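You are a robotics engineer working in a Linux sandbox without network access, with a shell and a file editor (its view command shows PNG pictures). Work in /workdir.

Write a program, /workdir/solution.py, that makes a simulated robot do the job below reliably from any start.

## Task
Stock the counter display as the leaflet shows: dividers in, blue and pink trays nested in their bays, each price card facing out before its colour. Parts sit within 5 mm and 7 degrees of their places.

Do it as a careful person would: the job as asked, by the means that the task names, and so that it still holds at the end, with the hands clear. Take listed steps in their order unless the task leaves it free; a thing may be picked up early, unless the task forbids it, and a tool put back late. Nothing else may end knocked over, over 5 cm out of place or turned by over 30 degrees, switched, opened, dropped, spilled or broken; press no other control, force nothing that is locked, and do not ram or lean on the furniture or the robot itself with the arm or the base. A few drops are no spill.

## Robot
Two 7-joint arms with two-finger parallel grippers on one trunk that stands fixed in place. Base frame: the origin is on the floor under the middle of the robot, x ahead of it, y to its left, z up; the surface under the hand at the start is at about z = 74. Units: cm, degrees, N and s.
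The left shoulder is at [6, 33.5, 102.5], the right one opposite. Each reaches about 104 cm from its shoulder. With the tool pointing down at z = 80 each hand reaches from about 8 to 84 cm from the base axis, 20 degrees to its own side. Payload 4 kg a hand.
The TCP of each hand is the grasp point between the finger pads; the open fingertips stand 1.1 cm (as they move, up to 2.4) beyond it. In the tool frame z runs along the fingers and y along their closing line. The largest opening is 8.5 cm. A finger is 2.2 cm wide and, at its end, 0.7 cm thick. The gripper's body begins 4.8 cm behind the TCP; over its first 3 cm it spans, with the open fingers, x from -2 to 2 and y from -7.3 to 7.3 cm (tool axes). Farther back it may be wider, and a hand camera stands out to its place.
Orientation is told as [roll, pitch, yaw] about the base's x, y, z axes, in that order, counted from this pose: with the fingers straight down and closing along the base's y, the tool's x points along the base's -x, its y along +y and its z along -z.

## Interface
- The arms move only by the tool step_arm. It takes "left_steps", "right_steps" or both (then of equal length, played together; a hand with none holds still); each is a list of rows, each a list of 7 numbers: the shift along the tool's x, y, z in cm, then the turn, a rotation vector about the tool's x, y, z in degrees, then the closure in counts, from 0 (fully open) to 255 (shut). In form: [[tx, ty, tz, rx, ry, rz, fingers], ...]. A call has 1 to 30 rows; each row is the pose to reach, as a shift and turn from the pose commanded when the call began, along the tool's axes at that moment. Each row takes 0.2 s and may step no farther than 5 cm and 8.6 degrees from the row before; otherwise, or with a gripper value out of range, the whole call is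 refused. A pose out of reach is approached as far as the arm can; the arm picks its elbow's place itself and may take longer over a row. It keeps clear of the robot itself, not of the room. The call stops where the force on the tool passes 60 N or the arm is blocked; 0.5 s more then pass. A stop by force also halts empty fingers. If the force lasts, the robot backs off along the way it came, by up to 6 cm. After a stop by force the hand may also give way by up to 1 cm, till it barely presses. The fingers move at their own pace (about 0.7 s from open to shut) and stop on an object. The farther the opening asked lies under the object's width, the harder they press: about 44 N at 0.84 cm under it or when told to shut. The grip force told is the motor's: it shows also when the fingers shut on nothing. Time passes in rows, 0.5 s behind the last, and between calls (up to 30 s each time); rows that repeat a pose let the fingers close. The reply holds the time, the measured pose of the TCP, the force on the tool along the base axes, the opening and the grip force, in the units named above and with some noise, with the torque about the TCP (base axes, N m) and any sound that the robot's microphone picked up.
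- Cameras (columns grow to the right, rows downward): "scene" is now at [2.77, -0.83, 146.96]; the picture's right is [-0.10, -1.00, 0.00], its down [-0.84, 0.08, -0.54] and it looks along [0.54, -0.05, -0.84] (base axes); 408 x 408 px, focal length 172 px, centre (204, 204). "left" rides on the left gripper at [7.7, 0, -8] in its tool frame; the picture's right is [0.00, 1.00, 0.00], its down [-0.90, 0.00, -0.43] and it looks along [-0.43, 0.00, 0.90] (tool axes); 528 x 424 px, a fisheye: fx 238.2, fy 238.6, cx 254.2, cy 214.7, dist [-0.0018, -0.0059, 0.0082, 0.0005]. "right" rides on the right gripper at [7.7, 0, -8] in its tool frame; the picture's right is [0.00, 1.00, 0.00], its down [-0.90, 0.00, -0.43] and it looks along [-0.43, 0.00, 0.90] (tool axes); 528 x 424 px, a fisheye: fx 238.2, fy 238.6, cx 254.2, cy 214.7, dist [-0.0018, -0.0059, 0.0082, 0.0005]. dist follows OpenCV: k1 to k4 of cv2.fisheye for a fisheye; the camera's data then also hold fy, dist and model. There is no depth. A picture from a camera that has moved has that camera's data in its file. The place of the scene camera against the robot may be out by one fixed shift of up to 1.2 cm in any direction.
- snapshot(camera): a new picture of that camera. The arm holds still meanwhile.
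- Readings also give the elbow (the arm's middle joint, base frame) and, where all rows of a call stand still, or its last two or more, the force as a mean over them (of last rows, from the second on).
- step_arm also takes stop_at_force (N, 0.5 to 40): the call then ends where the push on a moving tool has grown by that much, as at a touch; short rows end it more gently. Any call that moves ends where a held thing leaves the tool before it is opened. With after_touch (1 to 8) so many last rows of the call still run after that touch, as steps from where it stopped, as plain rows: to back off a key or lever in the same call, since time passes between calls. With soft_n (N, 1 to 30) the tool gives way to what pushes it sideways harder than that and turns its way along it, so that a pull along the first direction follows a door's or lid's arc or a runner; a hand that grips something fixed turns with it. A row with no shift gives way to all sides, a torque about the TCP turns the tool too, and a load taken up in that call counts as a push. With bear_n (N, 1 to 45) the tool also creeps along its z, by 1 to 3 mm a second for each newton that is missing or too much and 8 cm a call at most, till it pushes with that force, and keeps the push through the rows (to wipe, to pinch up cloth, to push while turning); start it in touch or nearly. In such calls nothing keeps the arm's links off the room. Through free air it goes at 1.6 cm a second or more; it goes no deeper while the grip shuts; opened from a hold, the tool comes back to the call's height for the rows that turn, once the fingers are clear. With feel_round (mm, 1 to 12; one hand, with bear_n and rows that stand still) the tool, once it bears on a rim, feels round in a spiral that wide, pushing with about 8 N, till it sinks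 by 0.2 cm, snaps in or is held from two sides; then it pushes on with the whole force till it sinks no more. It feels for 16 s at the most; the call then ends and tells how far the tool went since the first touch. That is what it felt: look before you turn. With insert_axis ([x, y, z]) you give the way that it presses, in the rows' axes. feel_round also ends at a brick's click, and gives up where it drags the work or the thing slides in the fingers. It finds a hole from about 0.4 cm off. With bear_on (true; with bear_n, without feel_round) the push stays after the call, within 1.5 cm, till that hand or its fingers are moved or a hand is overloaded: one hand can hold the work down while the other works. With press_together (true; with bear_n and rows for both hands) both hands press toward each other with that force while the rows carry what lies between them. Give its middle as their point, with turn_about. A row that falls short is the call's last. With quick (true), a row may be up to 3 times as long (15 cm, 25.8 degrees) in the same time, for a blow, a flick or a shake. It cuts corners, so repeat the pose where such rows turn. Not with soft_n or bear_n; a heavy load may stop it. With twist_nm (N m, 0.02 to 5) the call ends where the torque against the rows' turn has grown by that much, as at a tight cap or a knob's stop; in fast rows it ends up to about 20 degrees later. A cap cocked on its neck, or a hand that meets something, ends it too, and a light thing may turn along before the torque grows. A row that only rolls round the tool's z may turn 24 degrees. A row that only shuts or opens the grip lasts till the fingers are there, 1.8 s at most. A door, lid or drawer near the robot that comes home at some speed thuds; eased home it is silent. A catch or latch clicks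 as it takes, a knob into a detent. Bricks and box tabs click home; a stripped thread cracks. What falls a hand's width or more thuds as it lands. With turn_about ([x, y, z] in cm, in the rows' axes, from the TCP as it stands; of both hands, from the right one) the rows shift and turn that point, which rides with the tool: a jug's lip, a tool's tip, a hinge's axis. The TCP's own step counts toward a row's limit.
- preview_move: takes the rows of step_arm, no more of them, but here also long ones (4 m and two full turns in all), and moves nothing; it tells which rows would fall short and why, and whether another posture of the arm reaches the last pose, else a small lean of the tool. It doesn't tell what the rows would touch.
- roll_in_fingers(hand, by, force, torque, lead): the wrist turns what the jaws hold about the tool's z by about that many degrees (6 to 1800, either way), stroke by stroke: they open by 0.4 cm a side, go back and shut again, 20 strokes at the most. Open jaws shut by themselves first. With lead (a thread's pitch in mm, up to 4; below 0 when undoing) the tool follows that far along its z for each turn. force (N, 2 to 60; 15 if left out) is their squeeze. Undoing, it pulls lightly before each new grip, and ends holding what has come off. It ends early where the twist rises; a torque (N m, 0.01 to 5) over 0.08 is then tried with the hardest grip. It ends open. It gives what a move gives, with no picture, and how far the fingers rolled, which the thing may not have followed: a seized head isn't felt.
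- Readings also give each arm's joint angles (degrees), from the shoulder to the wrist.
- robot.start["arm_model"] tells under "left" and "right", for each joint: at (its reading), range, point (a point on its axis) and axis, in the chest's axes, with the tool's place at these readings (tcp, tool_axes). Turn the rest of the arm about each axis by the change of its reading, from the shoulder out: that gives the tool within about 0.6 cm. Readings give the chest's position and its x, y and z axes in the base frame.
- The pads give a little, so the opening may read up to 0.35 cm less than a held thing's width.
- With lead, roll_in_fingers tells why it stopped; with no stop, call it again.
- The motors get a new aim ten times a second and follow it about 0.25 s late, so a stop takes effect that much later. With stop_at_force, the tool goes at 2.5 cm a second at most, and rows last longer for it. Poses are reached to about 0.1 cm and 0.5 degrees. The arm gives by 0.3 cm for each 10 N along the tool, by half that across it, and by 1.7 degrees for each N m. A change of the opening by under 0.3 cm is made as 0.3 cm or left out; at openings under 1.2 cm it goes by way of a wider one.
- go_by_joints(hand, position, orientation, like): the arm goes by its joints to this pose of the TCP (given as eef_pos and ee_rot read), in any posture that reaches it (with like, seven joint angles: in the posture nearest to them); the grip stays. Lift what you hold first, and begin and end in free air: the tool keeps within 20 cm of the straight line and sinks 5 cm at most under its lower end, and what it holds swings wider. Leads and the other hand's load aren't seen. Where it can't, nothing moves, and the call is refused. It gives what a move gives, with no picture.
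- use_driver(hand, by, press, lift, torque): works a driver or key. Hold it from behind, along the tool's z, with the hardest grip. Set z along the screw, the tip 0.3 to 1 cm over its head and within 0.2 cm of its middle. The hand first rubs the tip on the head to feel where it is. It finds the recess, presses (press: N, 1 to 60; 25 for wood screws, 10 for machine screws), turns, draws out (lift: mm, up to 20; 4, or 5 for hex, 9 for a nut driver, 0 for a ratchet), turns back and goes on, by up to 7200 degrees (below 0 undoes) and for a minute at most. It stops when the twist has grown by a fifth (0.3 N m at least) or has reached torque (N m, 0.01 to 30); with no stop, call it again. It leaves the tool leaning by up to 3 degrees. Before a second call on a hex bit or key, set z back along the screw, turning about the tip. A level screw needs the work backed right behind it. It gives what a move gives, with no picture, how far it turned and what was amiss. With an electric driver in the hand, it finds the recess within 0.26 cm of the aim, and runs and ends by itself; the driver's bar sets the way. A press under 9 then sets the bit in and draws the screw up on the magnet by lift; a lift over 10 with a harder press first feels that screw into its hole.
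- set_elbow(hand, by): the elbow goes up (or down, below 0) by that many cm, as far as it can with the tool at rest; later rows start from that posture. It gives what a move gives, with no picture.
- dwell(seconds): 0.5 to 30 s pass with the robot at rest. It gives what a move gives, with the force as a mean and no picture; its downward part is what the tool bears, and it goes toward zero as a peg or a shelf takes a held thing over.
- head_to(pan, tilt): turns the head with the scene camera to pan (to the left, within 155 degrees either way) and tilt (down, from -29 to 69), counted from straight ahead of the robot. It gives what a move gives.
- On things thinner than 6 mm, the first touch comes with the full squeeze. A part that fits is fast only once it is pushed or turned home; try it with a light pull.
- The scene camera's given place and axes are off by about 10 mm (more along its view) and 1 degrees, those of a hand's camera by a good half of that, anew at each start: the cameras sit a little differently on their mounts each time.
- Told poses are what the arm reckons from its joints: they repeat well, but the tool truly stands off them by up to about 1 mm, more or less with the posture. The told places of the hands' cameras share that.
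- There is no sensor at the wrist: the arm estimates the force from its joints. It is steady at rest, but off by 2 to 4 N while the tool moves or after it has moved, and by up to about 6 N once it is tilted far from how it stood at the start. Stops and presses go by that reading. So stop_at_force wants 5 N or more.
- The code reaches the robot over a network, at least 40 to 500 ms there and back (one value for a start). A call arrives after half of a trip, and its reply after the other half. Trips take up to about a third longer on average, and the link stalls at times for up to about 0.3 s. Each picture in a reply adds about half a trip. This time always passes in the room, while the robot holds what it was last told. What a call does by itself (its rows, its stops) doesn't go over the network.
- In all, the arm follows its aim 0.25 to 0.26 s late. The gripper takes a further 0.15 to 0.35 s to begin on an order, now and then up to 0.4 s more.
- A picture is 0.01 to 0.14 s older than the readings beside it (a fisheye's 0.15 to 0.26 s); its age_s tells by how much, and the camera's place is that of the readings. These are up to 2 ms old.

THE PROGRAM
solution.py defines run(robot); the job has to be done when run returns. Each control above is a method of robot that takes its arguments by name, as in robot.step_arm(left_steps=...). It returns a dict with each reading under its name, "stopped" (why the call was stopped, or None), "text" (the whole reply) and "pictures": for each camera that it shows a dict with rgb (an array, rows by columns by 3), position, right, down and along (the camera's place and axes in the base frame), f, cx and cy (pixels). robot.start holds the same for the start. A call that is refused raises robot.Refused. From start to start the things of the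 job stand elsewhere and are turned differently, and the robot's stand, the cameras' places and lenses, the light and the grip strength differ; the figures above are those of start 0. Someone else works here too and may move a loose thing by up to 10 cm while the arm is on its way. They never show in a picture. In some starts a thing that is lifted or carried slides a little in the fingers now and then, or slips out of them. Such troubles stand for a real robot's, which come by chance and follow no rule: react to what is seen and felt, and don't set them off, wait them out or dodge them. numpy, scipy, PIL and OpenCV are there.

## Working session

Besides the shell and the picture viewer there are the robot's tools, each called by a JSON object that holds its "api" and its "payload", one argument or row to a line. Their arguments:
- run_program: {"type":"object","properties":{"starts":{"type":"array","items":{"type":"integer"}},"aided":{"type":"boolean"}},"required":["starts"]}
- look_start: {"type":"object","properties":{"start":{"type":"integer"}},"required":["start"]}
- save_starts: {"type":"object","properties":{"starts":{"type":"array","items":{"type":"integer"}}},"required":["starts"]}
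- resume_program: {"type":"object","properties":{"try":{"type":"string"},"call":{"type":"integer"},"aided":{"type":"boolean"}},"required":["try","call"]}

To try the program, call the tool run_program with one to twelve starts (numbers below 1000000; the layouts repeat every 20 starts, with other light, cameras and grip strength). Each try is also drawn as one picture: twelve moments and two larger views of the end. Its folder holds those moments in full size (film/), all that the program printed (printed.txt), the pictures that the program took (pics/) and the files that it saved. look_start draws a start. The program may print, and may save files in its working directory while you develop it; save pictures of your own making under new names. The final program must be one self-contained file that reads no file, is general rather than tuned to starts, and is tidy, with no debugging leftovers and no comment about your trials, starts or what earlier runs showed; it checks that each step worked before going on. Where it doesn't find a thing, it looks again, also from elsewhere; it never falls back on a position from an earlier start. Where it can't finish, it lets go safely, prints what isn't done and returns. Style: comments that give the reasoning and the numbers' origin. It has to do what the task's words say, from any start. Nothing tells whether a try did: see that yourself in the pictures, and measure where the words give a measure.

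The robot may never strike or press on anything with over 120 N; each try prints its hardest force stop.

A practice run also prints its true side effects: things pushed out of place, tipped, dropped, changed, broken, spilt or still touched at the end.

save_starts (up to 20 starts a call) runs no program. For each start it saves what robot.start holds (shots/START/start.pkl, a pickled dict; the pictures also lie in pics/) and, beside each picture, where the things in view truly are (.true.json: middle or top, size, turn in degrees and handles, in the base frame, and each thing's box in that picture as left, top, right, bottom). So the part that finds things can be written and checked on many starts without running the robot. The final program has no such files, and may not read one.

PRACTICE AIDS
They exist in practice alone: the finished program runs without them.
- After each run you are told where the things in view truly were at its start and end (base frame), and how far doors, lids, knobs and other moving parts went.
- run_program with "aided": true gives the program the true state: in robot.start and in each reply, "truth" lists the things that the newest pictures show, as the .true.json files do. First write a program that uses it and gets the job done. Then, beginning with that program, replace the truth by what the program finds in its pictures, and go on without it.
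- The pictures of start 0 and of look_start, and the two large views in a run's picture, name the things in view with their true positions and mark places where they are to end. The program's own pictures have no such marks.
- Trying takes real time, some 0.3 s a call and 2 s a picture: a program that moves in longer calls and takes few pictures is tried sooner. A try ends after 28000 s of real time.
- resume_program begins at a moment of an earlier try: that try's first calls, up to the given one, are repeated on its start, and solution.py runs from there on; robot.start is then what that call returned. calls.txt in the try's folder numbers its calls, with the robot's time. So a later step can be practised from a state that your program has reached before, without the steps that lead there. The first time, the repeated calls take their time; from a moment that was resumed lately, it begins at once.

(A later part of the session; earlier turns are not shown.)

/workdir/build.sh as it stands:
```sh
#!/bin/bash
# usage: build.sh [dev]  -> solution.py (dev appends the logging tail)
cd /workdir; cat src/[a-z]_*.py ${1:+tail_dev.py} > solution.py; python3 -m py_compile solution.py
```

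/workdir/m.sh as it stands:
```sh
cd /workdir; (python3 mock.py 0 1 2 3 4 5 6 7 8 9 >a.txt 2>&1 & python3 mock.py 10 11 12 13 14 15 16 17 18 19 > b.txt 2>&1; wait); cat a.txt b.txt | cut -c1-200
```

```bash
cd /workdir && ./build.sh dev && timeout 560 bash m.sh; cat mkexp.py; cat tail_dev.py
```

```text
0 r0 r0 l0 l21 r16 r2 r2 r14 l22 r0 r7 r1 | rows 2355 calls 208 elbows 6 cpu 13
1 r0 r25 l25 l7 l7 l7 r13 r0 l21 r2 r0 r0 | rows 2428 calls 213 elbows 8 cpu 12
2 r25 l25 l10 r0 r14 l7 r0 r0 l13 l7 r0 r0 | rows 2467 calls 213 elbows 5 cpu 14
3 r0 l25 l25 l7 l21 r0 l21 r16 r18 r35 r0 r0 | rows 2502 calls 213 elbows 6 cpu 12
4 r0 r0 l25 l21 l21 r14 l7 r2 l21 l11 r0 r0 | rows 2594 calls 221 elbows 9 cpu 13
5 r0 l0 l0 r0 l7 l9 l21 l7 l3 r0 r0 r0 | rows 2430 calls 220 elbows 11 cpu 13
6 r0 l0 l35 l9 r0 r18 r0 l9 l14 r49 r0 r0 | rows 2508 calls 214 elbows 7 cpu 12
7 r25 l25 l25 l21 l21 r0 l8 r14 r35 r35 r0 r0 | rows 2551 calls 220 elbows 6 cpu 13
8 r0 l0 l35 l21 r14 l21 l21 r2 l16 r35 r0 r0 | rows 2463 calls 218 elbows 9 cpu 13
9 r0 r0 l10 l23 l21 l7 l8 r14 l15 r2 r0 r0 | rows 2467 calls 215 elbows 10 cpu 12
10 r0 r0 l0 r0 l7 l21 r2 r0 l21 l7 r0 r0 | rows 2508 calls 218 elbows 8 cpu 13
11 r0 r0 l0 l7 r16 r0 l7 l7 l21 r13 r0 r0 | rows 2526 calls 222 elbows 8 cpu 13
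12 r0 r0 r0 l21 l7 l7 l8 r16 l25 r27 r0 r0 | rows 2397 calls 214 elbows 8 cpu 11
13 r0 r0 l10 r14 l21 l21 r16 r0 l25 l7 r0 r0 | rows 2471 calls 216 elbows 10 cpu 13
14 r0 r35 l25 r0 l7 l9 l7 r14 l7 r4 r0 r0 | rows 2426 calls 212 elbows 9 cpu 12
15 r0 r0 l0 l7 l21 r0 r16 r14 l7 r0 r0 r0 | rows 2537 calls 219 elbows 9 cpu 14
16 r0 r0 r27 l7 r16 l7 r16 r0 l21 r13 r0 r0 | rows 2422 calls 216 elbows 11 cpu 11
17 r0 r0 r25 r0 l21 l21 l7 r0 l7 l7 r0 r0 | rows 2357 calls 213 elbows 6 cpu 11
18 r0 r0 r35 l21 l7 l9 l14 r2 r2 r13 r0 r0 | rows 2476 calls 215 elbows 10 cpu 11
19 r0 r0 l0 l7 l21 r14 l8 l7 l42 r2 r0 r0 | rows 2499 calls 216 elbows 8 cpu 13
"usage: mkexp.py RUN CALL 'DROPS' [n_places] [grasp index]; builds solution.py that resumes RUN at CALL"
import sys,pickle,base64,os,subprocess,numpy as np
run,call,drops=sys.argv[1],int(sys.argv[2]),sys.argv[3];n=int(sys.argv[4]) if sys.argv[4:] else 12
subprocess.run(['./build.sh','dev'])
code='\nDROPS[:] = %s\n'%drops
if run!='-':
    if os.path.exists(f'runs/{run}/states.pkl'): S=pickle.load(open(f'runs/{run}/states.pkl','rb'))[call]
    else:
        m=[m for m in pickle.load(open(f'runs/{run}/measures.pkl','rb')) if m['call']<=call][-1];D,M=pickle.load(open(f'runs/{run}/cal.pkl','rb'))
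        B=[[nm,T,pl,num==m['part'],False] for nm,num,T,pl in m['bodies']];k=sum(bool(b[2]) for b in B)
        S=dict(action='advance',table=D[2,3],mounts=[M['left'],M['right']],asked=[8.5,8.5],arm=None,home=None,bodies=B)
        if m['call']==call or m['play'][3]==3:
            for b in B:
                if b[3]: b[2],b[3]=k+1,False
            k+=1
        S['place']=k
        if sys.argv[5:]: S.update(action='recover',slip=sys.argv[5].split(','))
    s0=pickle.load(open('shots/0/start.pkl','rb'));S['model']={k:s0[k] for k in('arm_model','chest position')}
    code+='''
import base64 as _b
def _run(robot):
    S = _pickle.loads(_b.b64decode(%r)); _state["calls"] = %d
    robot.start = {**S["model"], **robot.dwell(seconds=0.5)}
    job = Job(robot); K = {k.name: k for k in job.kinds}
    shapes = dict(display=DISPLAY, table=TOP, stand=STAND, leaflet=LEAFLET, carton=CARTON, block=BLOCK)
    for name, T, pl, cur, lost in S["bodies"]:
        b = Part(K[name], T) if name in K else Body(shapes[name], T, name)
        if pl: b.place = job.places[pl - 1]
        if cur: job.part = b
        (job.lost if lost else job.bodies).append(b)
    job.display, job.top = job.bodies[:2]; job.table, job.home = S["table"], S["home"]
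    for a, m, o in zip(job.arms, S["mounts"], S["asked"]):
        a.mount, a.asked = m, o
        if a.name == S["arm"]: job.arm = a
    place = job.places[S["place"]]
    if "slip" in S:
        job.arm = job.arms[S["slip"][0] == "right"]; job.arm.asked = 0
        job.part = job.part or job.loose(place.kind)[0]; job.part.T = job.arm.tool @ inv(place.kind.grasps[int(S["slip"][1])].tool)
    try:
        if S["action"] == "recover": job.recover(place)
        for place in job.places[S["place"]:][:%d]:
            if not job.filled(place): job.stock(place)
    except Trouble as t: print("Stopping:", t)
    for arm in job.arms: job.withdraw(arm)
    print("filled", sum(map(job.filled, job.places)))
'''%(base64.b64encode(pickle.dumps(S)),call,n)
open('solution.py','a').write(code)


# ---- development logging
import functools, time as _time, pickle as _pickle
np.set_printoptions(precision=2, suppress=True, linewidth=200)
_log = open("log.txt", "w"); _state = dict(calls=0, t=0, depth=0, truth=[], trace=[])
def log(*a): print("%3d %5.0f " % (_state["calls"], _state["t"]) + "  " * _state["depth"], *a, file=_log, flush=True)
def _fmt(x):
    if isinstance(x, Body): return "%s%s" % (x.name, six(x.T))
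    if isinstance(x, Arm): return x.name
    if isinstance(x, Place): return "place%s" % x.seat[:3, 3]
    if isinstance(x, Kind): return x.name
    if isinstance(x, np.ndarray): return str(six(x)[:3]) if x.shape == (4, 4) else str(x)
    if isinstance(x, (list, tuple)): return "[%d]" % len(x) if len(x) > 5 or any(isinstance(v, View) for v in x) else "(" + ", ".join(map(_fmt, x)) + ")"
    if isinstance(x, float): return "%.2f" % x
    return str(x)
def _wrap(cls, name, after=None, before=False):
    f = getattr(cls, name)
    @functools.wraps(f)
    def g(self, *a, **k):
        if before: log(name, *map(_fmt, a))
        _state["depth"] += 1
        try: r = f(self, *a, **k)
        except Exception as e:
            _state["depth"] -= 1; log(name, "RAISED", repr(e)); raise
        _state["depth"] -= 1
        if after: after(self, r, *a, **k)
        return r
    setattr(cls, name, g)
DROPS = []     # (word, index of the step_arm call while holding, fraction of its rows)
def _inject(f, k):
    job = _state.get("job"); arm = job and job.arm
    if not (arm and arm.holds() and arm.name + "_steps" in k):
        if not (arm and arm.holds()): _state["held"] = 0
        return f(**k)
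    _state["held"] = _state.get("held", 0) + 1
    if not (DROPS and DROPS[0][0] in job.part.name and DROPS[0][1] == _state["held"]): return f(**k)
    rows = k[arm.name + "_steps"]; i = int(DROPS.pop(0)[2] * len(rows)); rows = rows + rows[-1:] * 4
    rows = rows[:i] + [r[:6] + [215] for r in rows[i:i + 3]]
    f(**{**k, arm.name + "_steps": rows[:30]}); _state["calls"] += 1
    r = f(**{arm.name + "_steps": [[0] * 6 + [255]] * 4}); r["stopped"] = "INJECTED drop"
    return r
class _Robot:
    def __init__(s, r): s._r = r; s.start = r.start; s.Refused = r.Refused
    def __getattr__(s, n):
        f = getattr(s._r, n)
        def g(**k):
            r = _inject(f, k) if n == "step_arm" else f(**k); _state["calls"] += 1; _state["t"] = r.get("time", _state["t"])
            if "left_joint angles" in r: _state["trace"].append((_state["calls"], n, {k: v for k, v in r.items() if k.startswith(("left_", "right_"))}))
            if r.get("truth"): _state["truth"] = r["truth"]
            odd = [l for l in r["text"].split("\n") if any(w in l for w in ("sound", "heard", "thud", "reach", "short"))]
            if n == "set_elbow": return r
            if n == "preview_move": "every row" in r["text"] or log("  preview", r["text"][:130])
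            elif r["stopped"] or odd: log("!!", (r["stopped"] or "")[:90], odd, "" if "as much as was asked" in (r["stopped"] or "") else r["text"].replace("\n", " | "))
            return r
        return g
def _true(body):
    c = apply(body.T, (body.shape.outline.min(0) + body.shape.outline.max(0)) / 2)
    T = [t for t in _state["truth"] if body.name.split()[-1] in t["name"]]
    if not T: return ""
    t = min(T, key=lambda t: norm(c - t["centre"])); return "true-est %s yaw %s tilt %s" % (np.array(t["centre"]) - c, t["yaw"], t["tilt"])
_wrap(Survey, "refit", lambda s, r, b, v, *a: log("refit", _fmt(b), len(v), "share %.2f" % r, _true(b)))
_wrap(Survey, "calibrate", lambda s, r, *a: (log("calibrate", r, _fmt(s.display), [six(x.mount) for x in s.arms]), _pickle.dump((s.display.T, {x.name: x.mount for x in s.arms}), open("cal.pkl", "wb"))))
_wrap(Job, "choose", lambda s, r, *a: log("choose", _fmt((r.part, r.arm, r.part.kind.grasps.index(r.grasp), r.place, r.cost)) if isinstance(r, Move) else "stroke " + _fmt((r.part, r.arm, r.course[1], r.course[2])) + " yaw %.0f -> %.0f" % (yaw_and_tilt(r.course[1])[0], yaw_and_tilt(r.course[2])[0])))
_wrap(Job, "settle", lambda s, r, p, *a: log("filled", np.array(s.part.miss(s.seat(p, s.part.T)))))
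_wrap(Job, "carry_out"); _wrap(Job, "recover", before=True)
_wrap(Job, "workable", lambda s, r, m, T: r or log("not workable", m.arm.name, T[:2, 3], m.part.kind.grasps.index(m.grasp)))
_wrap(Job, "push", lambda s, r, k: log("pushed", s.arm.tool[:3, 3], s.arm.joints.round()))
_wrap(Job, "locate", lambda s, r, p, v: log("located" if p in s.bodies else "NOT located", p.name, p.middle(), "up", p.T[2, :3], _true(p)))
_wrap(Job, "ledge", lambda s, r, *a: log("ledge", r is not None and apply(inv(s.top.T) @ r, (0, 0, 2.3))))
_wrap(Job, "head_lead", lambda s, r, *a: log("head_lead %.2f" % r))
def _keep(name):
    f = getattr(Job, name)
    def g(s, place):
        _state["job"] = s
        _state.setdefault("states", {})[_state["calls"]] = dict(action=name, place=s.places.index(place), table=s.table, mounts=[a.mount for a in s.arms], asked=[a.asked for a in s.arms], arm=s.arm and s.arm.name, home=s.home,
            bodies=[(b.name, b.T, getattr(b, "place", None) and s.places.index(b.place) + 1, b is s.part, b in s.lost) for b in s.bodies + s.lost])
        _pickle.dump(_state["states"], open("states.pkl", "wb"))
        return f(s, place)
    setattr(Job, name, g)
_keep("advance"); _keep("recover")
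_wrap(Job, "shift_part", lambda s, r, goal, *a, **k: log("shift", r, "off", six(inv(goal) @ s.part.T), "z %.2f" % (s.part.T[2, 3] - s.table), "open", s.arm.opening, "j", s.arm.joints.round()))
_wrap(Job, "free_hand", before=True); _wrap(Survey, "review", before=True); _wrap(Survey, "overview", before=True)
_wrap(Survey, "faces_out", lambda s, r, *a: log("faces_out", r))
_mh = Job.measure
def _measure(s, views, play, frame, *a):
    arm, part = s.arm, s.part
    T0, D0 = part.T, s.display.T; _state["fits"] = 0
    _state.setdefault("measures", []).append(dict(call=_state["calls"], play=play, frame=frame, part=part.number, stack=[b.number for b in (a[0] if a else [])], views=[(v.arm.name, v.T, [(h.T, x.opening) for h, x in zip(v.hiding, s.arms)]) for v in views],
        bodies=[(b.name, b.number, b.T, getattr(b, "place", None) and s.places.index(b.place) + 1) for b in s.bodies], truth=_state["truth"]))
    try: return _mh(s, views, play, frame, *a)
    finally: log("held:" if arm and arm.holds() else "seated:", six(inv(frame) @ part.T @ inv(T0) @ frame), "D", six(inv(D0) @ s.display.T)[[0, 1, 2, 5]], "share %.2f/%.2f" % (_ag(views[-1:], part, s.bodies), _ag(views, s.display, s.bodies)), "fits", _state["fits"], _true(part), "" if arm and arm.holds() else "est %s" % apply(inv(s.display.T) @ part.T, (0, 0, 0)))
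Job.measure = _measure
_wrap(Job, "slide_tray", before=True)
_wrap(Job, "release_height", lambda s, r, *a: s.arm and s.arm.holds() and log("short", r))
_ag = agreement
_fit = fit
def fit(*a):
    _state["fits"] = _state.get("fits", 0) + 1
    return _fit(*a)
_run = run
def run(robot):
    t = _time.process_time()
    try: _run(_Robot(robot))
    finally: log("cpu", _time.process_time() - t); _pickle.dump(_state["trace"], open("trace.pkl", "wb")); _pickle.dump(_state.get("measures"), open("measures.pkl", "wb"))
```

```bash
cd /workdir && python3 mkexp.py 040_start462 210 '[]' 2 && ls runs | tail -14 && tail -15 runs/040_start462/log.txt | cut -c1-220
```

```text
038_start455
039_start455
040_start456
040_start457
040_start458
040_start459
040_start460
040_start461
040_start462
040_start463
040_start464
040_start465
040_start466
040_start467
238   448        refit divider[48.08 16.46 76.2   6.52 -0.03  0.18] 6 share 0.68 
238   448        refit divider[49.   18.66 76.98 33.55 -0.04  0.15] 6 share 0.55 
238   448        refit divider[45.97 16.54 76.21  7.53 -0.03  0.19] 6 share 0.67 
238   448        refit divider[48.3  16.33 77.04 21.6  -4.88  6.34] 6 share 0.19 
238   448        refit divider[48.94 16.91 76.29 11.74 -0.07  0.14] 6 share 0.67 
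238   448        refit divider[48.84 16.99 76.29 12.74 -0.11  0.14] 6 share 0.65 
238   448        refit divider[49.73 16.47 76.21  6.57 -0.07  0.13] 6 share 0.68 
238   448        refit divider[ 48.49  16.1   76.42 -14.24  -0.8    4.26] 6 share 0.17 
238   448        refit divider[48.07 16.4  76.2   5.87 -0.03  0.17] 6 share 0.74 
238   448        refit divider[46.82 16.52 76.51  5.07 -0.3   0.33] 6 share 0.56 
238   448        refit divider[46.37 16.56 76.2   7.72 -0.04  0.19] 6 share 0.67 
238   448      located divider [48.06 16.21 78.68] up [0.   0.13 0.99] 
241   458    settle RAISED AttributeError("'NoneType' object has no attribute 'holds'")
241   458  recover RAISED AttributeError("'NoneType' object has no attribute 'holds'")
241   458  cpu 54.872905299
```

```bash
cd /workdir && python3 -m py_compile solution.py && tail -c 900 solution.py && grep -n "recover\|RAISED" runs/040_start462/log.txt | cut -c1-160 && sed -n 205,213p runs/040_start462/calls.txt | cut -c1-160
```

```text
ace = job.places[pl - 1]
        if cur: job.part = b
        (job.lost if lost else job.bodies).append(b)
    job.display, job.top = job.bodies[:2]; job.table, job.home = S["table"], S["home"]
    for a, m, o in zip(job.arms, S["mounts"], S["asked"]):
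        a.mount, a.asked = m, o
        if a.name == S["arm"]: job.arm = a
    place = job.places[S["place"]]
    if "slip" in S:
        job.arm = job.arms[S["slip"][0] == "right"]; job.arm.asked = 0
        job.part = job.part or job.loose(place.kind)[0]; job.part.T = job.arm.tool @ inv(place.kind.grasps[int(S["slip"][1])].tool)
    try:
        if S["action"] == "recover": job.recover(place)
        for place in job.places[S["place"]:][:2]:
            if not job.filled(place): job.stock(place)
    except Trouble as t: print("Stopping:", t)
    for arm in job.arms: job.withdraw(arm)
    print("filled", sum(map(job.filled, job.places)))
104:210   374    settle RAISED Trouble('the divider does not sit right')
105:210   374  carry_out RAISED Trouble('the divider does not sit right')
106:210   374  recover place[ 0.  12.8  2.2]
167:241   458    settle RAISED AttributeError("'NoneType' object has no attribute 'holds'")
168:241   458  recover RAISED AttributeError("'NoneType' object has no attribute 'holds'")
205 367.1 s step_arm
206 370.1 s step_arm
207 372.1 s step_arm
208 374.2 s step_arm
209 374.4 s snapshot
210 374.8 s snapshot
211 376.7 s set_elbow
212 377.0 s preview_move
213 381.3 s step_arm
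```

{"api": "resume_program", "payload": {
  "try": "040_start462",
  "call": 210
}}

```text
start 462: the program ran to its end; ended at 515 s after 65 calls; force stops 0; side effects: none; picture: runs/041_start462/film.png
truly, at the start (base frame, cm): shelf divider middle [25.4, 2.1, 76.5], turned 90.0 degrees; shelf divider middle [29.6, 1.3, 76.5], turned -88.0 degrees; shelf divider middle [34.1, 1.9, 76.5], turned -92.0 degrees; snack tray middle [54.9, 25.4, 75.9], turned -93.0 degrees; snack tray middle [41.6, -43.1, 75.9], turned 178.0 degrees; snack tray middle [33.4, 45.8, 75.9], turned 92.0 degrees; snack tray middle [61.5, -21.3, 75.9], turned -81.0 degrees; snack tray middle [34.6, 28.1, 75.9], turned -74.0 degrees; snack tray middle [33.6, -24.6, 75.9], turned -76.0 degrees; snack tray middle [59.6, 52.4, 75.9], turned -66.0 degrees; price card middle [66.1, -34.3, 77.1], turned -67.0 degrees; price card middle [61.5, -36.3, 77.1], turned -67.0 degrees; counter display middle [47.7, 3.0, 79.0], turned -90.0 degrees; leaflet middle [78.4, 10.6, 87.3], turned -97.0 degrees; ticket block middle [63.8, -35.3, 75.0], turned -67.0 degrees
truly, at the end (base frame, cm): shelf divider middle [48.1, -9.8, 78.7], turned 0.0 degrees; shelf divider middle [48.1, 3.0, 78.7], turned 180.0 degrees; shelf divider middle [48.0, 15.8, 78.7], turned -180.0 degrees; snack tray middle [54.9, 25.4, 75.9], turned -93.0 degrees; snack tray middle [48.0, 9.4, 78.1], turned -90.0 degrees; snack tray middle [33.4, 45.8, 75.9], turned 92.0 degrees; snack tray middle [61.5, -21.3, 75.9], turned -81.0 degrees; snack tray middle [34.6, 28.1, 75.9], turned -74.0 degrees; snack tray middle [33.6, -24.6, 75.9], turned -76.0 degrees; snack tray middle [59.6, 52.4, 75.9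], turned -66.0 degrees; price card middle [66.1, -34.3, 77.1], turned -67.0 degrees; price card middle [61.5, -36.3, 77.1], turned -67.0 degrees
filled 4
```

```bash
cd /workdir && cut -c1-200 runs/041_start462/log.txt | head -70; cat runs/041_start462/printed.txt
```

```text
211   376  recover place[ 0.  12.8  2.2]
211   376    free_hand
216   389    review [47.96 16.02 78.62]
227   412      refit divider[48.01 15.86 76.17 -0.26 -0.09  0.13] 3 share 0.76 
227   412      refit divider[48.02 15.97 76.17  1.01 -0.11  0.13] 3 share 0.76 
227   412      refit divider[48.23 16.13 76.6   0.19 -2.74  1.58] 3 share 0.67 
227   412      refit divider[ 48.28  14.89  76.29 -11.4   -0.08   0.11] 3 share 0.73 
227   412      refit divider[ 48.11  14.87  76.64 -10.17  -0.1    0.15] 3 share 0.75 
227   412      refit divider[48.13 16.52 76.26  7.45 -0.    0.19] 3 share 0.86 
227   412      refit blue tray[ 54.89  25.5   74.    -0.53  -0.64 177.34] 3 share 0.96 
241   444      seated: [ 0.06 -0.12  0.03  0.17  0.    0.15] D [ 0.05 -0.08  0.02 -0.09] share 0.77/0.85 fits 2  est [-0.02 12.75  2.22]
241   444    filled [0.06 0.29]
246   453  choose (blue tray[ 41.72 -43.02  73.96   0.03   0.19  88.2 ], right, 14, place[0.  6.4 2.2], 4.37)
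249   458    refit blue tray[ 41.69 -43.04  73.97  -0.12   0.24  88.27] 1 share 0.99 
253   466    shift True off [ 0.02 -0.03 -0.01  0.1  -0.1   0.1 ] z 6.99 open 0.41 j [ 22.  30.   3. 117.  34.  48. -46.]
259   482    shift True off [-0.08  0.04  0.04 -0.02 -0.13 -0.33] z 9.23 open 0.41 j [ 54.  37. -22. 100.  55.  50. -20.]
261   482    held: [-0.08  0.04  0.07  1.77 -0.36 -0.4 ] D [ 0.02 -0.12  0.03 -0.03] share 0.94/0.81 fits 1  
262   485    shift True off [-0.12 -0.    0.07 -0.11  0.2  -0.03] z 8.09 open 0.41 j [ 54.  38. -19. 101.  59.  47. -22.]
264   485    held: [ 0.04  0.03  0.04  0.56 -0.58  0.07] D [-0.01 -0.02 -0.04 -0.07] share 0.93/0.84 fits 1  
264   485    short 0.0
265   488    shift True off [-0.02 -0.01  0.04 -0.14  0.04  0.19] z 7.63 open 0.41 j [ 54.  38. -18. 102.  61.  45. -24.]
266   495      !! stopped in row 30 (right hand): the force on the tool changed by as much as was asked; the [] 
266   495    shift False off [-0.08 -0.03  0.17 -0.14  0.04  0.19] z 2.21 open 0.41 j [ 57.  44. -14. 104.  68.  40. -33.]
270   499      seated: [-0.13 -0.04  0.03 -0.07  0.29  0.71] D [0.06 0.04 0.   0.21] share 0.86/0.78 fits 1  est [0.09 6.41 2.23]
270   499    filled [0.09 0.58]
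273   510  free_hand
275   515  cpu 9.851746689
filled 4
```

```bash
cd /workdir && ./build.sh dev && wc -l solution.py
```

```text
2021 solution.py
```

{"api": "run_program", "payload": {
  "starts": [468,469,470,471,472,473,474,475,476,477,478,479]
}}

```text
start 468: the program ran to its end; ended at 988 s after 487 calls; force stops 0; side effects: none; picture: runs/042_start468/film.png
truly, at the start (base frame, cm): shelf divider middle [21.9, -7.8, 76.5], turned 102.0 degrees; shelf divider middle [29.0, -3.7, 76.5], turned -84.0 degrees; shelf divider middle [35.0, -0.6, 76.5], turned -90.0 degrees; snack tray middle [56.9, 25.1, 75.9], turned 135.0 degrees; snack tray middle [34.6, -49.6, 75.9], turned 101.0 degrees; snack tray middle [37.0, 42.8, 75.9], turned -87.0 degrees; snack tray middle [57.9, -26.8, 75.9], turned -66.0 degrees; snack tray middle [37.5, 23.7, 75.9], turned -93.0 degrees; snack tray middle [35.5, -29.6, 75.9], turned -48.0 degrees; snack tray middle [60.8, 43.7, 75.9], turned 78.0 degrees; price card middle [54.6, -41.2, 77.1], turned -86.0 degrees; price card middle [49.6, -41.6, 77.1], turned -86.0 degrees; counter display middle [47.7, -2.0, 79.0], turned -90.0 degrees; leaflet middle [80.1, -3.9, 87.3], turned -87.0 degrees; ticket block middle [52.1, -41.4, 75.0], turned -86.0 degrees
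truly, at the end (base frame, cm): shelf divider middle [48.1, -2.0, 78.7], turned 0.0 degrees; shelf divider middle [48.1, -14.8, 78.7], turned 0.0 degrees; shelf divider middle [48.1, 10.8, 78.7], turned 0.0 degrees; snack tray middle [48.1, 4.3, 78.7], turned 90.0 degrees; snack tray middle [48.1, 4.3, 79.2], turned -90.0 degrees; snack tray middle [48.1, 4.3, 78.1], turned 90.0 degrees; snack tray middle [48.1, 4.3, 79.8], turned -90.0 degrees; snack tray middle [48.0, -8.4, 78.7], turned 90.0 degrees; snack tray middle [48.0, -8.4, 78.1], turned 90.0 degrees; snack tray middle [48.0, -8.5, 79.2], turned 90.0 degrees; price card middle [38.0, 4.4, 76.9], turned -90.0 degrees; price card middle [38.0, -8.5, 76.9], turned -90.0 degrees; ticket block middle [52.1, -41.4, 75.0], turned -86.0 degrees
the fingers missed the blue tray; looking again
The display is stocked.

start 469: the program ran to its end; ended at 1453 s after 607 calls; force stops 1, the hardest at 60 N; side effects: none; picture: runs/042_start469/film.png
truly, at the start (base frame, cm): shelf divider middle [38.9, -15.4, 76.5], turned -93.0 degrees; shelf divider middle [44.7, -6.1, 76.5], turned -93.0 degrees; shelf divider middle [49.0, -6.9, 76.5], turned -92.0 degrees; snack tray middle [69.8, 19.7, 75.9], turned 173.0 degrees; snack tray middle [45.3, -50.0, 75.9], turned -27.0 degrees; snack tray middle [51.9, 39.7, 75.9], turned 116.0 degrees; snack tray middle [72.9, -31.4, 75.9], turned -96.0 degrees; snack tray middle [43.2, 16.5, 75.9], turned -11.0 degrees; snack tray middle [51.3, -33.5, 75.9], turned -88.0 degrees; snack tray middle [83.1, 41.4, 75.9], turned 22.0 degrees; price card middle [63.7, -47.4, 77.1], turned -120.0 degrees; price card middle [59.4, -44.9, 77.1], turned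 -120.0 degrees; counter display middle [62.7, -7.0, 79.0], turned -90.0 degrees
truly, at the end (base frame, cm): shelf divider middle [63.0, -19.8, 78.7], turned 0.0 degrees; shelf divider middle [63.1, -7.0, 78.7], turned 0.0 degrees; shelf divider middle [62.9, 5.8, 78.7], turned 180.0 degrees; snack tray middle [62.9, -0.6, 78.7], turned -90.0 degrees; snack tray middle [62.9, -0.6, 79.2], turned 90.0 degrees; snack tray middle [62.9, -0.6, 78.1], turned 90.0 degrees; snack tray middle [63.0, -0.6, 79.8], turned -90.0 degrees; snack tray middle [63.0, -13.4, 78.1], turned 90.0 degrees; snack tray middle [63.0, -13.4, 78.7], turned -90.0 degrees; snack tray middle [63.0, -13.5, 79.2], turned 90.0 degrees; price card middle [52.9, -0.7, 76.9], turned -90.0 degrees; price card middle [52.9, -13.5, 76.9], turned -90.0 degrees
the pink card slipped out of the fingers; looking again
The display is stocked.

start 470: the program ran to its end; ended at 1048 s after 451 calls; force stops 0; side effects: none; picture: runs/042_start470/film.png
truly, at the start (base frame, cm): shelf divider middle [32.5, -3.7, 76.5], turned -77.0 degrees; shelf divider middle [39.2, 0.8, 76.5], turned -88.0 degrees; shelf divider middle [44.0, 1.0, 76.5], turned -87.0 degrees; snack tray middle [68.6, 22.3, 75.9], turned -93.0 degrees; snack tray middle [48.3, -48.0, 75.9], turned -53.0 degrees; snack tray middle [40.6, 44.9, 75.9], turned -78.0 degrees; snack tray middle [65.1, -24.7, 75.9], turned -91.0 degrees; snack tray middle [49.2, 24.2, 75.9], turned -87.0 degrees; snack tray middle [45.7, -30.8, 75.9], turned -96.0 degrees; snack tray middle [61.5, 41.8, 75.9], turned 56.0 degrees; price card middle [66.6, -41.9, 77.1], turned -94.0 degrees; price card middle [61.6, -41.6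, 77.1], turned -94.0 degrees; counter display middle [57.7, -2.0, 79.0], turned -90.0 degrees
truly, at the end (base frame, cm): shelf divider middle [58.1, -14.8, 78.7], turned 0.0 degrees; shelf divider middle [58.1, 10.8, 78.7], turned 0.0 degrees; shelf divider middle [58.1, -2.0, 78.7], turned 0.0 degrees; snack tray middle [58.0, 4.4, 79.2], turned -90.0 degrees; snack tray middle [58.0, 4.4, 78.1], turned -90.0 degrees; snack tray middle [58.0, 4.4, 78.7], turned 90.0 degrees; snack tray middle [58.0, 4.4, 79.8], turned -90.0 degrees; snack tray middle [58.0, -8.4, 78.7], turned -90.0 degrees; snack tray middle [58.0, -8.4, 78.1], turned -90.0 degrees; snack tray middle [58.0, -8.4, 79.2], turned 90.0 degrees; price card middle [48.0, 4.3, 76.9], turned -90.0 degrees; price card middle [48.0, -8.4, 76.9], turned -90.0 degrees
The display is stocked.

start 471: the program ran to its end; ended at 570 s after 273 calls; force stops 0; side effects: none; picture: runs/042_start471/film.png
truly, at the start (base frame, cm): shelf divider middle [28.2, -16.5, 76.5], turned 95.0 degrees; shelf divider middle [34.1, -13.6, 76.5], turned -83.0 degrees; shelf divider middle [38.6, -12.0, 76.5], turned -90.0 degrees; snack tray middle [60.6, 12.8, 75.9], turned -74.0 degrees; snack tray middle [41.3, -56.3, 75.9], turned 96.0 degrees; snack tray middle [35.5, 34.0, 75.9], turned 85.0 degrees; snack tray middle [75.5, -33.2, 75.9], turned -104.0 degrees; snack tray middle [38.7, 15.2, 75.9], turned -84.0 degrees; snack tray middle [36.9, -37.6, 75.9], turned -117.0 degrees; snack tray middle [56.2, 31.1, 75.9], turned 176.0 degrees; price card middle [69.4, -51.8, 77.1], turned -123.0 degrees; price card middle [65.3, -49.1, 77.1], turned -123.0 degrees; counter display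 middle [52.7, -12.0, 79.0], turned -90.0 degrees; ticket block middle [67.4, -50.5, 75.0], turned -123.0 degrees
truly, at the end (base frame, cm): shelf divider middle [53.0, -12.0, 78.7], turned 0.0 degrees; shelf divider middle [53.1, -24.8, 78.7], turned 0.0 degrees; shelf divider middle [41.4, -12.2, 76.2], turned -90.0 degrees; snack tray middle [60.6, 12.8, 75.9], turned -74.0 degrees; snack tray middle [41.3, -56.3, 75.9], turned 96.0 degrees; snack tray middle [35.5, 34.0, 75.9], turned 85.0 degrees; snack tray middle [75.5, -33.2, 75.9], turned -104.0 degrees; snack tray middle [38.7, 15.2, 75.9], turned -84.0 degrees; snack tray middle [36.9, -37.6, 75.9], turned -117.0 degrees; snack tray middle [56.2, 31.1, 75.9], turned 176.0 degrees; price card middle [69.4, -51.8, 77.1], turned -123.0 degrees; price card middle [65.3, -49.1, 77.1], turned -123.0 degrees
the divider slipped out of the fingers; looking again
no divider can be taken; looking again
no divider can be taken; looking again
no divider can be taken; looking again
no divider can be taken; looking again
no divider can be taken; looking again
no divider can be taken; looking again
no divider can be taken; looking again
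no divider can be taken; looking again
no divider can be taken; looking again
Stopping: no divider could be put in
Not done: divider, blue tray, pink tray, blue tray, pink tray, blue tray, pink tray, blue tray, blue card, pink card

start 472: the program ran to its end; ended at 868 s after 466 calls; force stops 0; side effects: none; picture: runs/042_start472/film.png
truly, at the start (base frame, cm): shelf divider middle [32.0, -8.5, 76.5], turned -93.0 degrees; shelf divider middle [39.2, -8.0, 76.5], turned -95.0 degrees; shelf divider middle [43.6, -12.0, 76.5], turned -90.0 degrees; snack tray middle [74.7, 12.3, 75.9], turned -77.0 degrees; snack tray middle [48.7, -60.5, 75.9], turned 47.0 degrees; snack tray middle [47.3, 29.6, 75.9], turned 19.0 degrees; snack tray middle [64.8, -37.1, 75.9], turned 91.0 degrees; snack tray middle [51.6, 11.5, 75.9], turned -73.0 degrees; snack tray middle [43.8, -34.2, 75.9], turned -85.0 degrees; snack tray middle [74.0, 29.9, 75.9], turned 82.0 degrees; price card middle [68.4, -50.9, 77.1], turned -103.0 degrees; price card middle [63.5, -49.8, 77.1], turned -103.0 degrees; counter display middle [57.7, -12.0, 79.0], turned -90.0 degrees; leaflet middle [86.4, -20.7, 87.3], turned -85.0 degrees; ticket block middle [65.9, -50.3, 75.0], turned -103.0 degrees
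truly, at the end (base frame, cm): shelf divider middle [58.1, -24.8, 78.7], turned 0.0 degrees; shelf divider middle [58.0, 0.8, 78.7], turned 0.0 degrees; shelf divider middle [58.1, -12.0, 78.7], turned 0.0 degrees; snack tray middle [58.0, -5.6, 78.7], turned -90.0 degrees; snack tray middle [58.1, -5.6, 79.2], turned 90.0 degrees; snack tray middle [58.0, -5.6, 78.1], turned 90.0 degrees; snack tray middle [58.1, -5.6, 79.8], turned 90.0 degrees; snack tray middle [58.1, -18.4, 78.1], turned -90.0 degrees; snack tray middle [58.1, -18.4, 78.7], turned -90.0 degrees; snack tray middle [58.1, -18.4, 79.2], turned 90.0 degrees; price card middle [48.0, -5.6, 76.9], turned -90.0 degrees; price card middle [48.0, -18.3, 76.9], turned -90.0 degrees
the pink tray slipped out of the fingers; looking again
The display is stocked.

start 473: the program ran to its end; ended at 921 s after 479 calls; force stops 0; side effects: none; picture: runs/042_start473/film.png
truly, at the start (base frame, cm): shelf divider middle [29.7, -1.5, 76.5], turned -85.0 degrees; shelf divider middle [37.8, -1.9, 76.5], turned -104.0 degrees; shelf divider middle [70.0, 2.4, 76.5], turned 72.0 degrees; snack tray middle [60.1, 25.0, 75.9], turned -85.0 degrees; snack tray middle [41.3, -44.4, 75.9], turned -138.0 degrees; snack tray middle [34.9, 46.3, 75.9], turned -51.0 degrees; snack tray middle [64.4, -25.2, 75.9], turned -93.0 degrees; snack tray middle [32.7, 20.5, 75.9], turned 176.0 degrees; snack tray middle [32.6, -23.1, 75.9], turned 15.0 degrees; snack tray middle [57.8, 42.9, 75.9], turned 105.0 degrees; price card middle [67.1, -41.4, 77.1], turned -105.0 degrees; price card middle [62.3, -40.1, 77.1], turned -105.0 degrees; counter display middle [52.7, -2.0, 79.0], turned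 -90.0 degrees
truly, at the end (base frame, cm): shelf divider middle [53.0, -14.8, 78.7], turned 0.0 degrees; shelf divider middle [53.1, -2.0, 78.7], turned 180.0 degrees; shelf divider middle [53.0, 10.8, 78.7], turned -180.0 degrees; snack tray middle [52.8, 4.4, 78.7], turned -90.0 degrees; snack tray middle [52.8, 4.4, 79.2], turned -90.0 degrees; snack tray middle [52.8, 4.4, 78.1], turned 90.0 degrees; snack tray middle [52.8, 4.4, 79.8], turned -90.0 degrees; snack tray middle [53.1, -8.3, 78.1], turned 90.0 degrees; snack tray middle [53.1, -8.3, 78.7], turned 90.0 degrees; snack tray middle [53.1, -8.4, 79.2], turned 90.0 degrees; price card middle [42.9, 4.4, 76.9], turned -90.0 degrees; price card middle [43.1, -8.5, 76.9], turned -90.0 degrees
the blue tray is not where it was; looking again
The display is stocked.

start 474: the program ran to its end; ended at 962 s after 482 calls; force stops 0; side effects: none; picture: runs/042_start474/film.png
truly, at the start (base frame, cm): shelf divider middle [33.3, -16.2, 76.5], turned -96.0 degrees; shelf divider middle [38.8, -8.1, 76.5], turned -95.0 degrees; shelf divider middle [44.0, -12.7, 76.5], turned -94.0 degrees; snack tray middle [64.4, 12.1, 75.9], turned -91.0 degrees; snack tray middle [47.6, -53.9, 75.9], turned 19.0 degrees; snack tray middle [40.5, 28.3, 75.9], turned -85.0 degrees; snack tray middle [70.3, -37.7, 75.9], turned -83.0 degrees; snack tray middle [45.9, 11.5, 75.9], turned -88.0 degrees; snack tray middle [46.5, -36.0, 75.9], turned -104.0 degrees; snack tray middle [59.9, 30.4, 75.9], turned -130.0 degrees; price card middle [69.3, -51.7, 77.1], turned -106.0 degrees; price card middle [64.5, -50.3, 77.1], turned -106.0 degrees; counter display middle [57.7, -12.0, 79.0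], turned -90.0 degrees; ticket block middle [66.9, -51.0, 75.0], turned -106.0 degrees
truly, at the end (base frame, cm): shelf divider middle [58.0, 0.8, 78.7], turned 0.0 degrees; shelf divider middle [58.1, -11.9, 78.7], turned 0.0 degrees; shelf divider middle [58.1, -24.8, 78.7], turned 0.0 degrees; snack tray middle [58.1, -5.7, 78.7], turned -91.0 degrees; snack tray middle [58.1, -5.7, 79.2], turned 89.0 degrees; snack tray middle [58.0, -5.7, 78.1], turned -91.0 degrees; snack tray middle [58.1, -5.7, 79.8], turned -91.0 degrees; snack tray middle [58.1, -18.5, 78.1], turned -90.0 degrees; snack tray middle [58.1, -18.5, 78.7], turned -90.0 degrees; snack tray middle [58.1, -18.5, 79.2], turned -90.0 degrees; price card middle [48.0, -5.6, 76.9], turned -90.0 degrees; price card middle [48.0, -18.4, 76.9], turned -90.0 degrees
the fingers missed the pink tray; looking again
The display is stocked.

start 475: the program ran to its end; ended at 953 s after 445 calls; force stops 0; side effects: none; picture: runs/042_start475/film.png
truly, at the start (base frame, cm): shelf divider middle [28.9, -17.0, 76.5], turned 82.0 degrees; shelf divider middle [33.8, -7.0, 76.5], turned -90.0 degrees; shelf divider middle [38.3, -11.4, 76.5], turned 94.0 degrees; snack tray middle [64.6, 17.1, 75.9], turned -105.0 degrees; snack tray middle [41.1, -49.2, 75.9], turned 1.0 degrees; snack tray middle [41.2, 35.2, 75.9], turned 75.0 degrees; snack tray middle [72.3, -36.8, 75.9], turned -17.0 degrees; snack tray middle [39.4, 17.8, 75.9], turned -64.0 degrees; snack tray middle [41.6, -30.1, 75.9], turned -87.0 degrees; snack tray middle [68.5, 36.4, 75.9], turned -143.0 degrees; price card middle [59.9, -41.4, 77.1], turned -84.0 degrees; price card middle [54.9, -41.9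, 77.1], turned -84.0 degrees; ticket block middle [57.4, -41.7, 75.0], turned -84.0 degrees; counter display middle [52.7, -7.0, 79.0], turned -90.0 degrees
truly, at the end (base frame, cm): shelf divider middle [53.0, 5.8, 78.7], turned 180.0 degrees; shelf divider middle [53.0, -19.8, 78.7], turned 0.0 degrees; shelf divider middle [53.0, -7.0, 78.7], turned -180.0 degrees; snack tray middle [53.0, -0.6, 78.7], turned -90.0 degrees; snack tray middle [53.0, -0.6, 79.2], turned 90.0 degrees; snack tray middle [52.9, -0.6, 78.1], turned -90.0 degrees; snack tray middle [53.0, -0.6, 79.8], turned -90.0 degrees; snack tray middle [53.0, -13.5, 78.1], turned -90.0 degrees; snack tray middle [53.0, -13.5, 78.7], turned 90.0 degrees; snack tray middle [53.0, -13.5, 79.2], turned -90.0 degrees; price card middle [43.0, -0.7, 76.9], turned -90.0 degrees; price card middle [42.9, -13.4, 76.9], turned -90.0 degrees; ticket block middle [57.4, -41.7, 75.0], turned -84.0 degrees
The display is stocked.

start 476: the program ran to its end; ended at 858 s after 441 calls; force stops 0; side effects: none; picture: runs/042_start476/film.png
truly, at the start (base frame, cm): shelf divider middle [33.1, -32.8, 76.5], turned 77.0 degrees; shelf divider middle [36.0, -8.6, 76.5], turned -68.0 degrees; shelf divider middle [43.9, -11.8, 76.5], turned -88.0 degrees; snack tray middle [57.9, 13.6, 75.9], turned -69.0 degrees; snack tray middle [52.9, -58.1, 75.9], turned 151.0 degrees; snack tray middle [49.9, 35.5, 75.9], turned 120.0 degrees; snack tray middle [67.7, -36.2, 75.9], turned -73.0 degrees; snack tray middle [38.6, 11.3, 75.9], turned 88.0 degrees; snack tray middle [47.6, -39.9, 75.9], turned -103.0 degrees; snack tray middle [74.6, 32.6, 75.9], turned 8.0 degrees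; price card middle [72.8, -51.7, 77.1], turned -101.0 degrees; price card middle [67.9, -50.7, 77.1], turned -101.0 degrees; counter display middle [57.7, -12.0, 79.0], turned -90.0 degrees
truly, at the end (base frame, cm): shelf divider middle [57.9, 0.8, 78.7], turned 180.0 degrees; shelf divider middle [58.1, -24.8, 78.7], turned 0.0 degrees; shelf divider middle [58.1, -11.9, 78.7], turned 0.0 degrees; snack tray middle [58.0, -5.6, 78.7], turned -90.0 degrees; snack tray middle [58.0, -5.6, 79.2], turned -90.0 degrees; snack tray middle [58.0, -5.6, 78.1], turned -90.0 degrees; snack tray middle [58.1, -5.6, 79.8], turned -91.0 degrees; snack tray middle [58.1, -18.4, 78.1], turned 90.0 degrees; snack tray middle [58.1, -18.3, 78.7], turned 90.0 degrees; snack tray middle [58.2, -18.4, 79.2], turned -90.0 degrees; price card middle [47.9, -5.5, 76.9], turned -90.0 degrees; price card middle [48.0, -18.3, 76.9], turned -90.0 degrees
The display is stocked.

start 477: the program ran to its end; ended at 928 s after 495 calls; force stops 0; side effects: none; picture: runs/042_start477/film.png
truly, at the start (base frame, cm): shelf divider middle [23.5, -1.6, 76.5], turned -90.0 degrees; shelf divider middle [30.4, -9.5, 76.5], turned -107.0 degrees; shelf divider middle [23.8, 20.3, 76.5], turned 101.0 degrees; snack tray middle [59.5, 20.6, 75.9], turned -78.0 degrees; snack tray middle [39.6, -53.8, 75.9], turned 164.0 degrees; snack tray middle [38.8, 35.7, 75.9], turned 159.0 degrees; snack tray middle [54.8, -31.2, 75.9], turned -87.0 degrees; snack tray middle [36.7, 17.4, 75.9], turned -93.0 degrees; snack tray middle [36.0, -30.8, 75.9], turned -103.0 degrees; snack tray middle [63.8, 39.0, 75.9], turned -15.0 degrees; price card middle [56.3, -46.3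, 77.1], turned -128.0 degrees; price card middle [52.3, -43.2, 77.1], turned -128.0 degrees; counter display middle [47.7, -7.0, 79.0], turned -90.0 degrees; leaflet middle [77.4, -19.0, 87.3], turned -93.0 degrees
truly, at the end (base frame, cm): shelf divider middle [48.0, -19.8, 78.7], turned 180.0 degrees; shelf divider middle [48.1, -7.0, 78.7], turned -180.0 degrees; shelf divider middle [48.0, 5.8, 78.7], turned 0.0 degrees; snack tray middle [47.9, -0.6, 78.7], turned -90.0 degrees; snack tray middle [47.9, -0.6, 79.2], turned -90.0 degrees; snack tray middle [47.9, -0.6, 78.1], turned -90.0 degrees; snack tray middle [48.0, -0.6, 79.8], turned -90.0 degrees; snack tray middle [48.0, -13.4, 78.1], turned 90.0 degrees; snack tray middle [48.0, -13.4, 79.2], turned -90.0 degrees; snack tray middle [48.0, -13.4, 78.7], turned -90.0 degrees; price card middle [37.9, -0.6, 76.9], turned -90.0 degrees; price card middle [37.9, -13.3, 76.9], turned -90.0 degrees; ticket block middle [54.2, -44.6, 75.0], turned -128.0 degrees
the blue tray slipped out of the fingers; looking again
the pink card slipped out of the fingers; looking again
The display is stocked.

start 478: the program ran to its end; ended at 928 s after 448 calls; force stops 0; side effects: none; picture: runs/042_start478/film.png
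truly, at the start (base frame, cm): shelf divider middle [38.9, -12.7, 76.5], turned -89.0 degrees; shelf divider middle [45.1, -14.5, 76.5], turned -90.0 degrees; shelf divider middle [49.0, -10.2, 76.5], turned -93.0 degrees; snack tray middle [70.2, 12.0, 75.9], turned -85.0 degrees; snack tray middle [51.5, -59.7, 75.9], turned -127.0 degrees; snack tray middle [47.1, 31.5, 75.9], turned 48.0 degrees; snack tray middle [69.3, -35.8, 75.9], turned -96.0 degrees; snack tray middle [48.4, 11.8, 75.9], turned -77.0 degrees; snack tray middle [50.2, -40.0, 75.9], turned -10.0 degrees; snack tray middle [73.6, 33.1, 75.9], turned 29.0 degrees; price card middle [70.0, -49.8, 77.1], turned -70.0 degrees; price card middle [65.3, -51.5, 77.1], turned -70.0 degrees; counter display middle [62.7, -12.0, 79.0], turned -90.0 degrees
truly, at the end (base frame, cm): shelf divider middle [63.0, -24.8, 78.7], turned 0.0 degrees; shelf divider middle [63.0, -11.9, 78.7], turned 0.0 degrees; shelf divider middle [63.0, 0.8, 78.7], turned 0.0 degrees; snack tray middle [63.1, -5.6, 78.7], turned -91.0 degrees; snack tray middle [63.1, -5.6, 79.2], turned -91.0 degrees; snack tray middle [63.1, -5.6, 78.1], turned 90.0 degrees; snack tray middle [63.2, -5.6, 79.8], turned -90.0 degrees; snack tray middle [63.0, -18.5, 78.1], turned -90.0 degrees; snack tray middle [63.0, -18.5, 79.2], turned -90.0 degrees; snack tray middle [63.0, -18.5, 78.7], turned 90.0 degrees; price card middle [53.0, -5.5, 76.9], turned -90.0 degrees; price card middle [53.0, -18.3, 76.9], turned -90.0 degrees
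The display is stocked.

start 479: the program ran to its end; ended at 3866 s after 1922 calls; force stops 0; side effects: deck ticket blue on the floor; picture: runs/042_start479/film.png
truly, at the start (base frame, cm): shelf divider middle [23.2, -21.1, 76.5], turned 91.0 degrees; shelf divider middle [27.6, -8.2, 76.5], turned -85.0 degrees; shelf divider middle [33.7, -8.9, 76.5], turned -80.0 degrees; snack tray middle [53.3, 13.2, 75.9], turned 168.0 degrees; snack tray middle [31.1, -61.9, 75.9], turned -32.0 degrees; snack tray middle [31.3, 36.0, 75.9], turned 58.0 degrees; snack tray middle [54.8, -36.8, 75.9], turned -100.0 degrees; snack tray middle [32.3, 16.6, 75.9], turned -174.0 degrees; snack tray middle [35.9, -40.5, 75.9], turned -93.0 degrees; snack tray middle [54.2, 36.6, 75.9], turned -76.0 degrees; price card middle [53.4, -53.3, 77.1], turned -77.0 degrees; price card middle [48.5, -54.5, 77.1], turned -77.0 degrees; counter display middle [47.7, -12.0, 79.0], turned -90.0 degrees; leaflet middle [74.7, -4.4, 87.3], turned -82.0 degrees; ticket block middle [50.9, -53.9, 75.0], turned -77.0 degrees
truly, at the end (base frame, cm): shelf divider middle [48.0, 0.8, 78.7], turned 0.0 degrees; shelf divider middle [48.1, -12.0, 78.7], turned 180.0 degrees; shelf divider middle [48.0, -24.8, 78.7], turned 0.0 degrees; snack tray middle [47.9, -5.6, 79.2], turned -89.0 degrees; snack tray middle [47.9, -5.6, 78.7], turned 90.0 degrees; snack tray middle [47.9, -5.6, 79.8], turned -89.0 degrees; snack tray middle [47.9, -18.4, 78.1], turned 90.0 degrees; snack tray middle [48.0, -18.3, 79.2], turned -90.0 degrees; snack tray middle [47.9, -18.4, 78.7], turned -90.0 degrees; price card middle [48.4, -54.4, 77.1], turned -78.0 degrees; ticket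 block middle [50.9, -53.9, 75.0], turned -78.0 degrees
the divider slipped out of the fingers; looking again
the pink tray slipped out of the fingers; looking again
the blue tray slipped out of the fingers; looking again
the blue card slipped out of the fingers; looking again
no clear way for the left hand; looking again
no blue card can be taken; looking again
no blue card can be taken; looking again
no blue card can be taken; looking again
no blue card can be taken; looking again
no blue card can be taken; looking again
no blue card can be taken; looking again
no blue card can be taken; looking again
Stopping: no blue card could be put in
Not done: blue card, pink card
```

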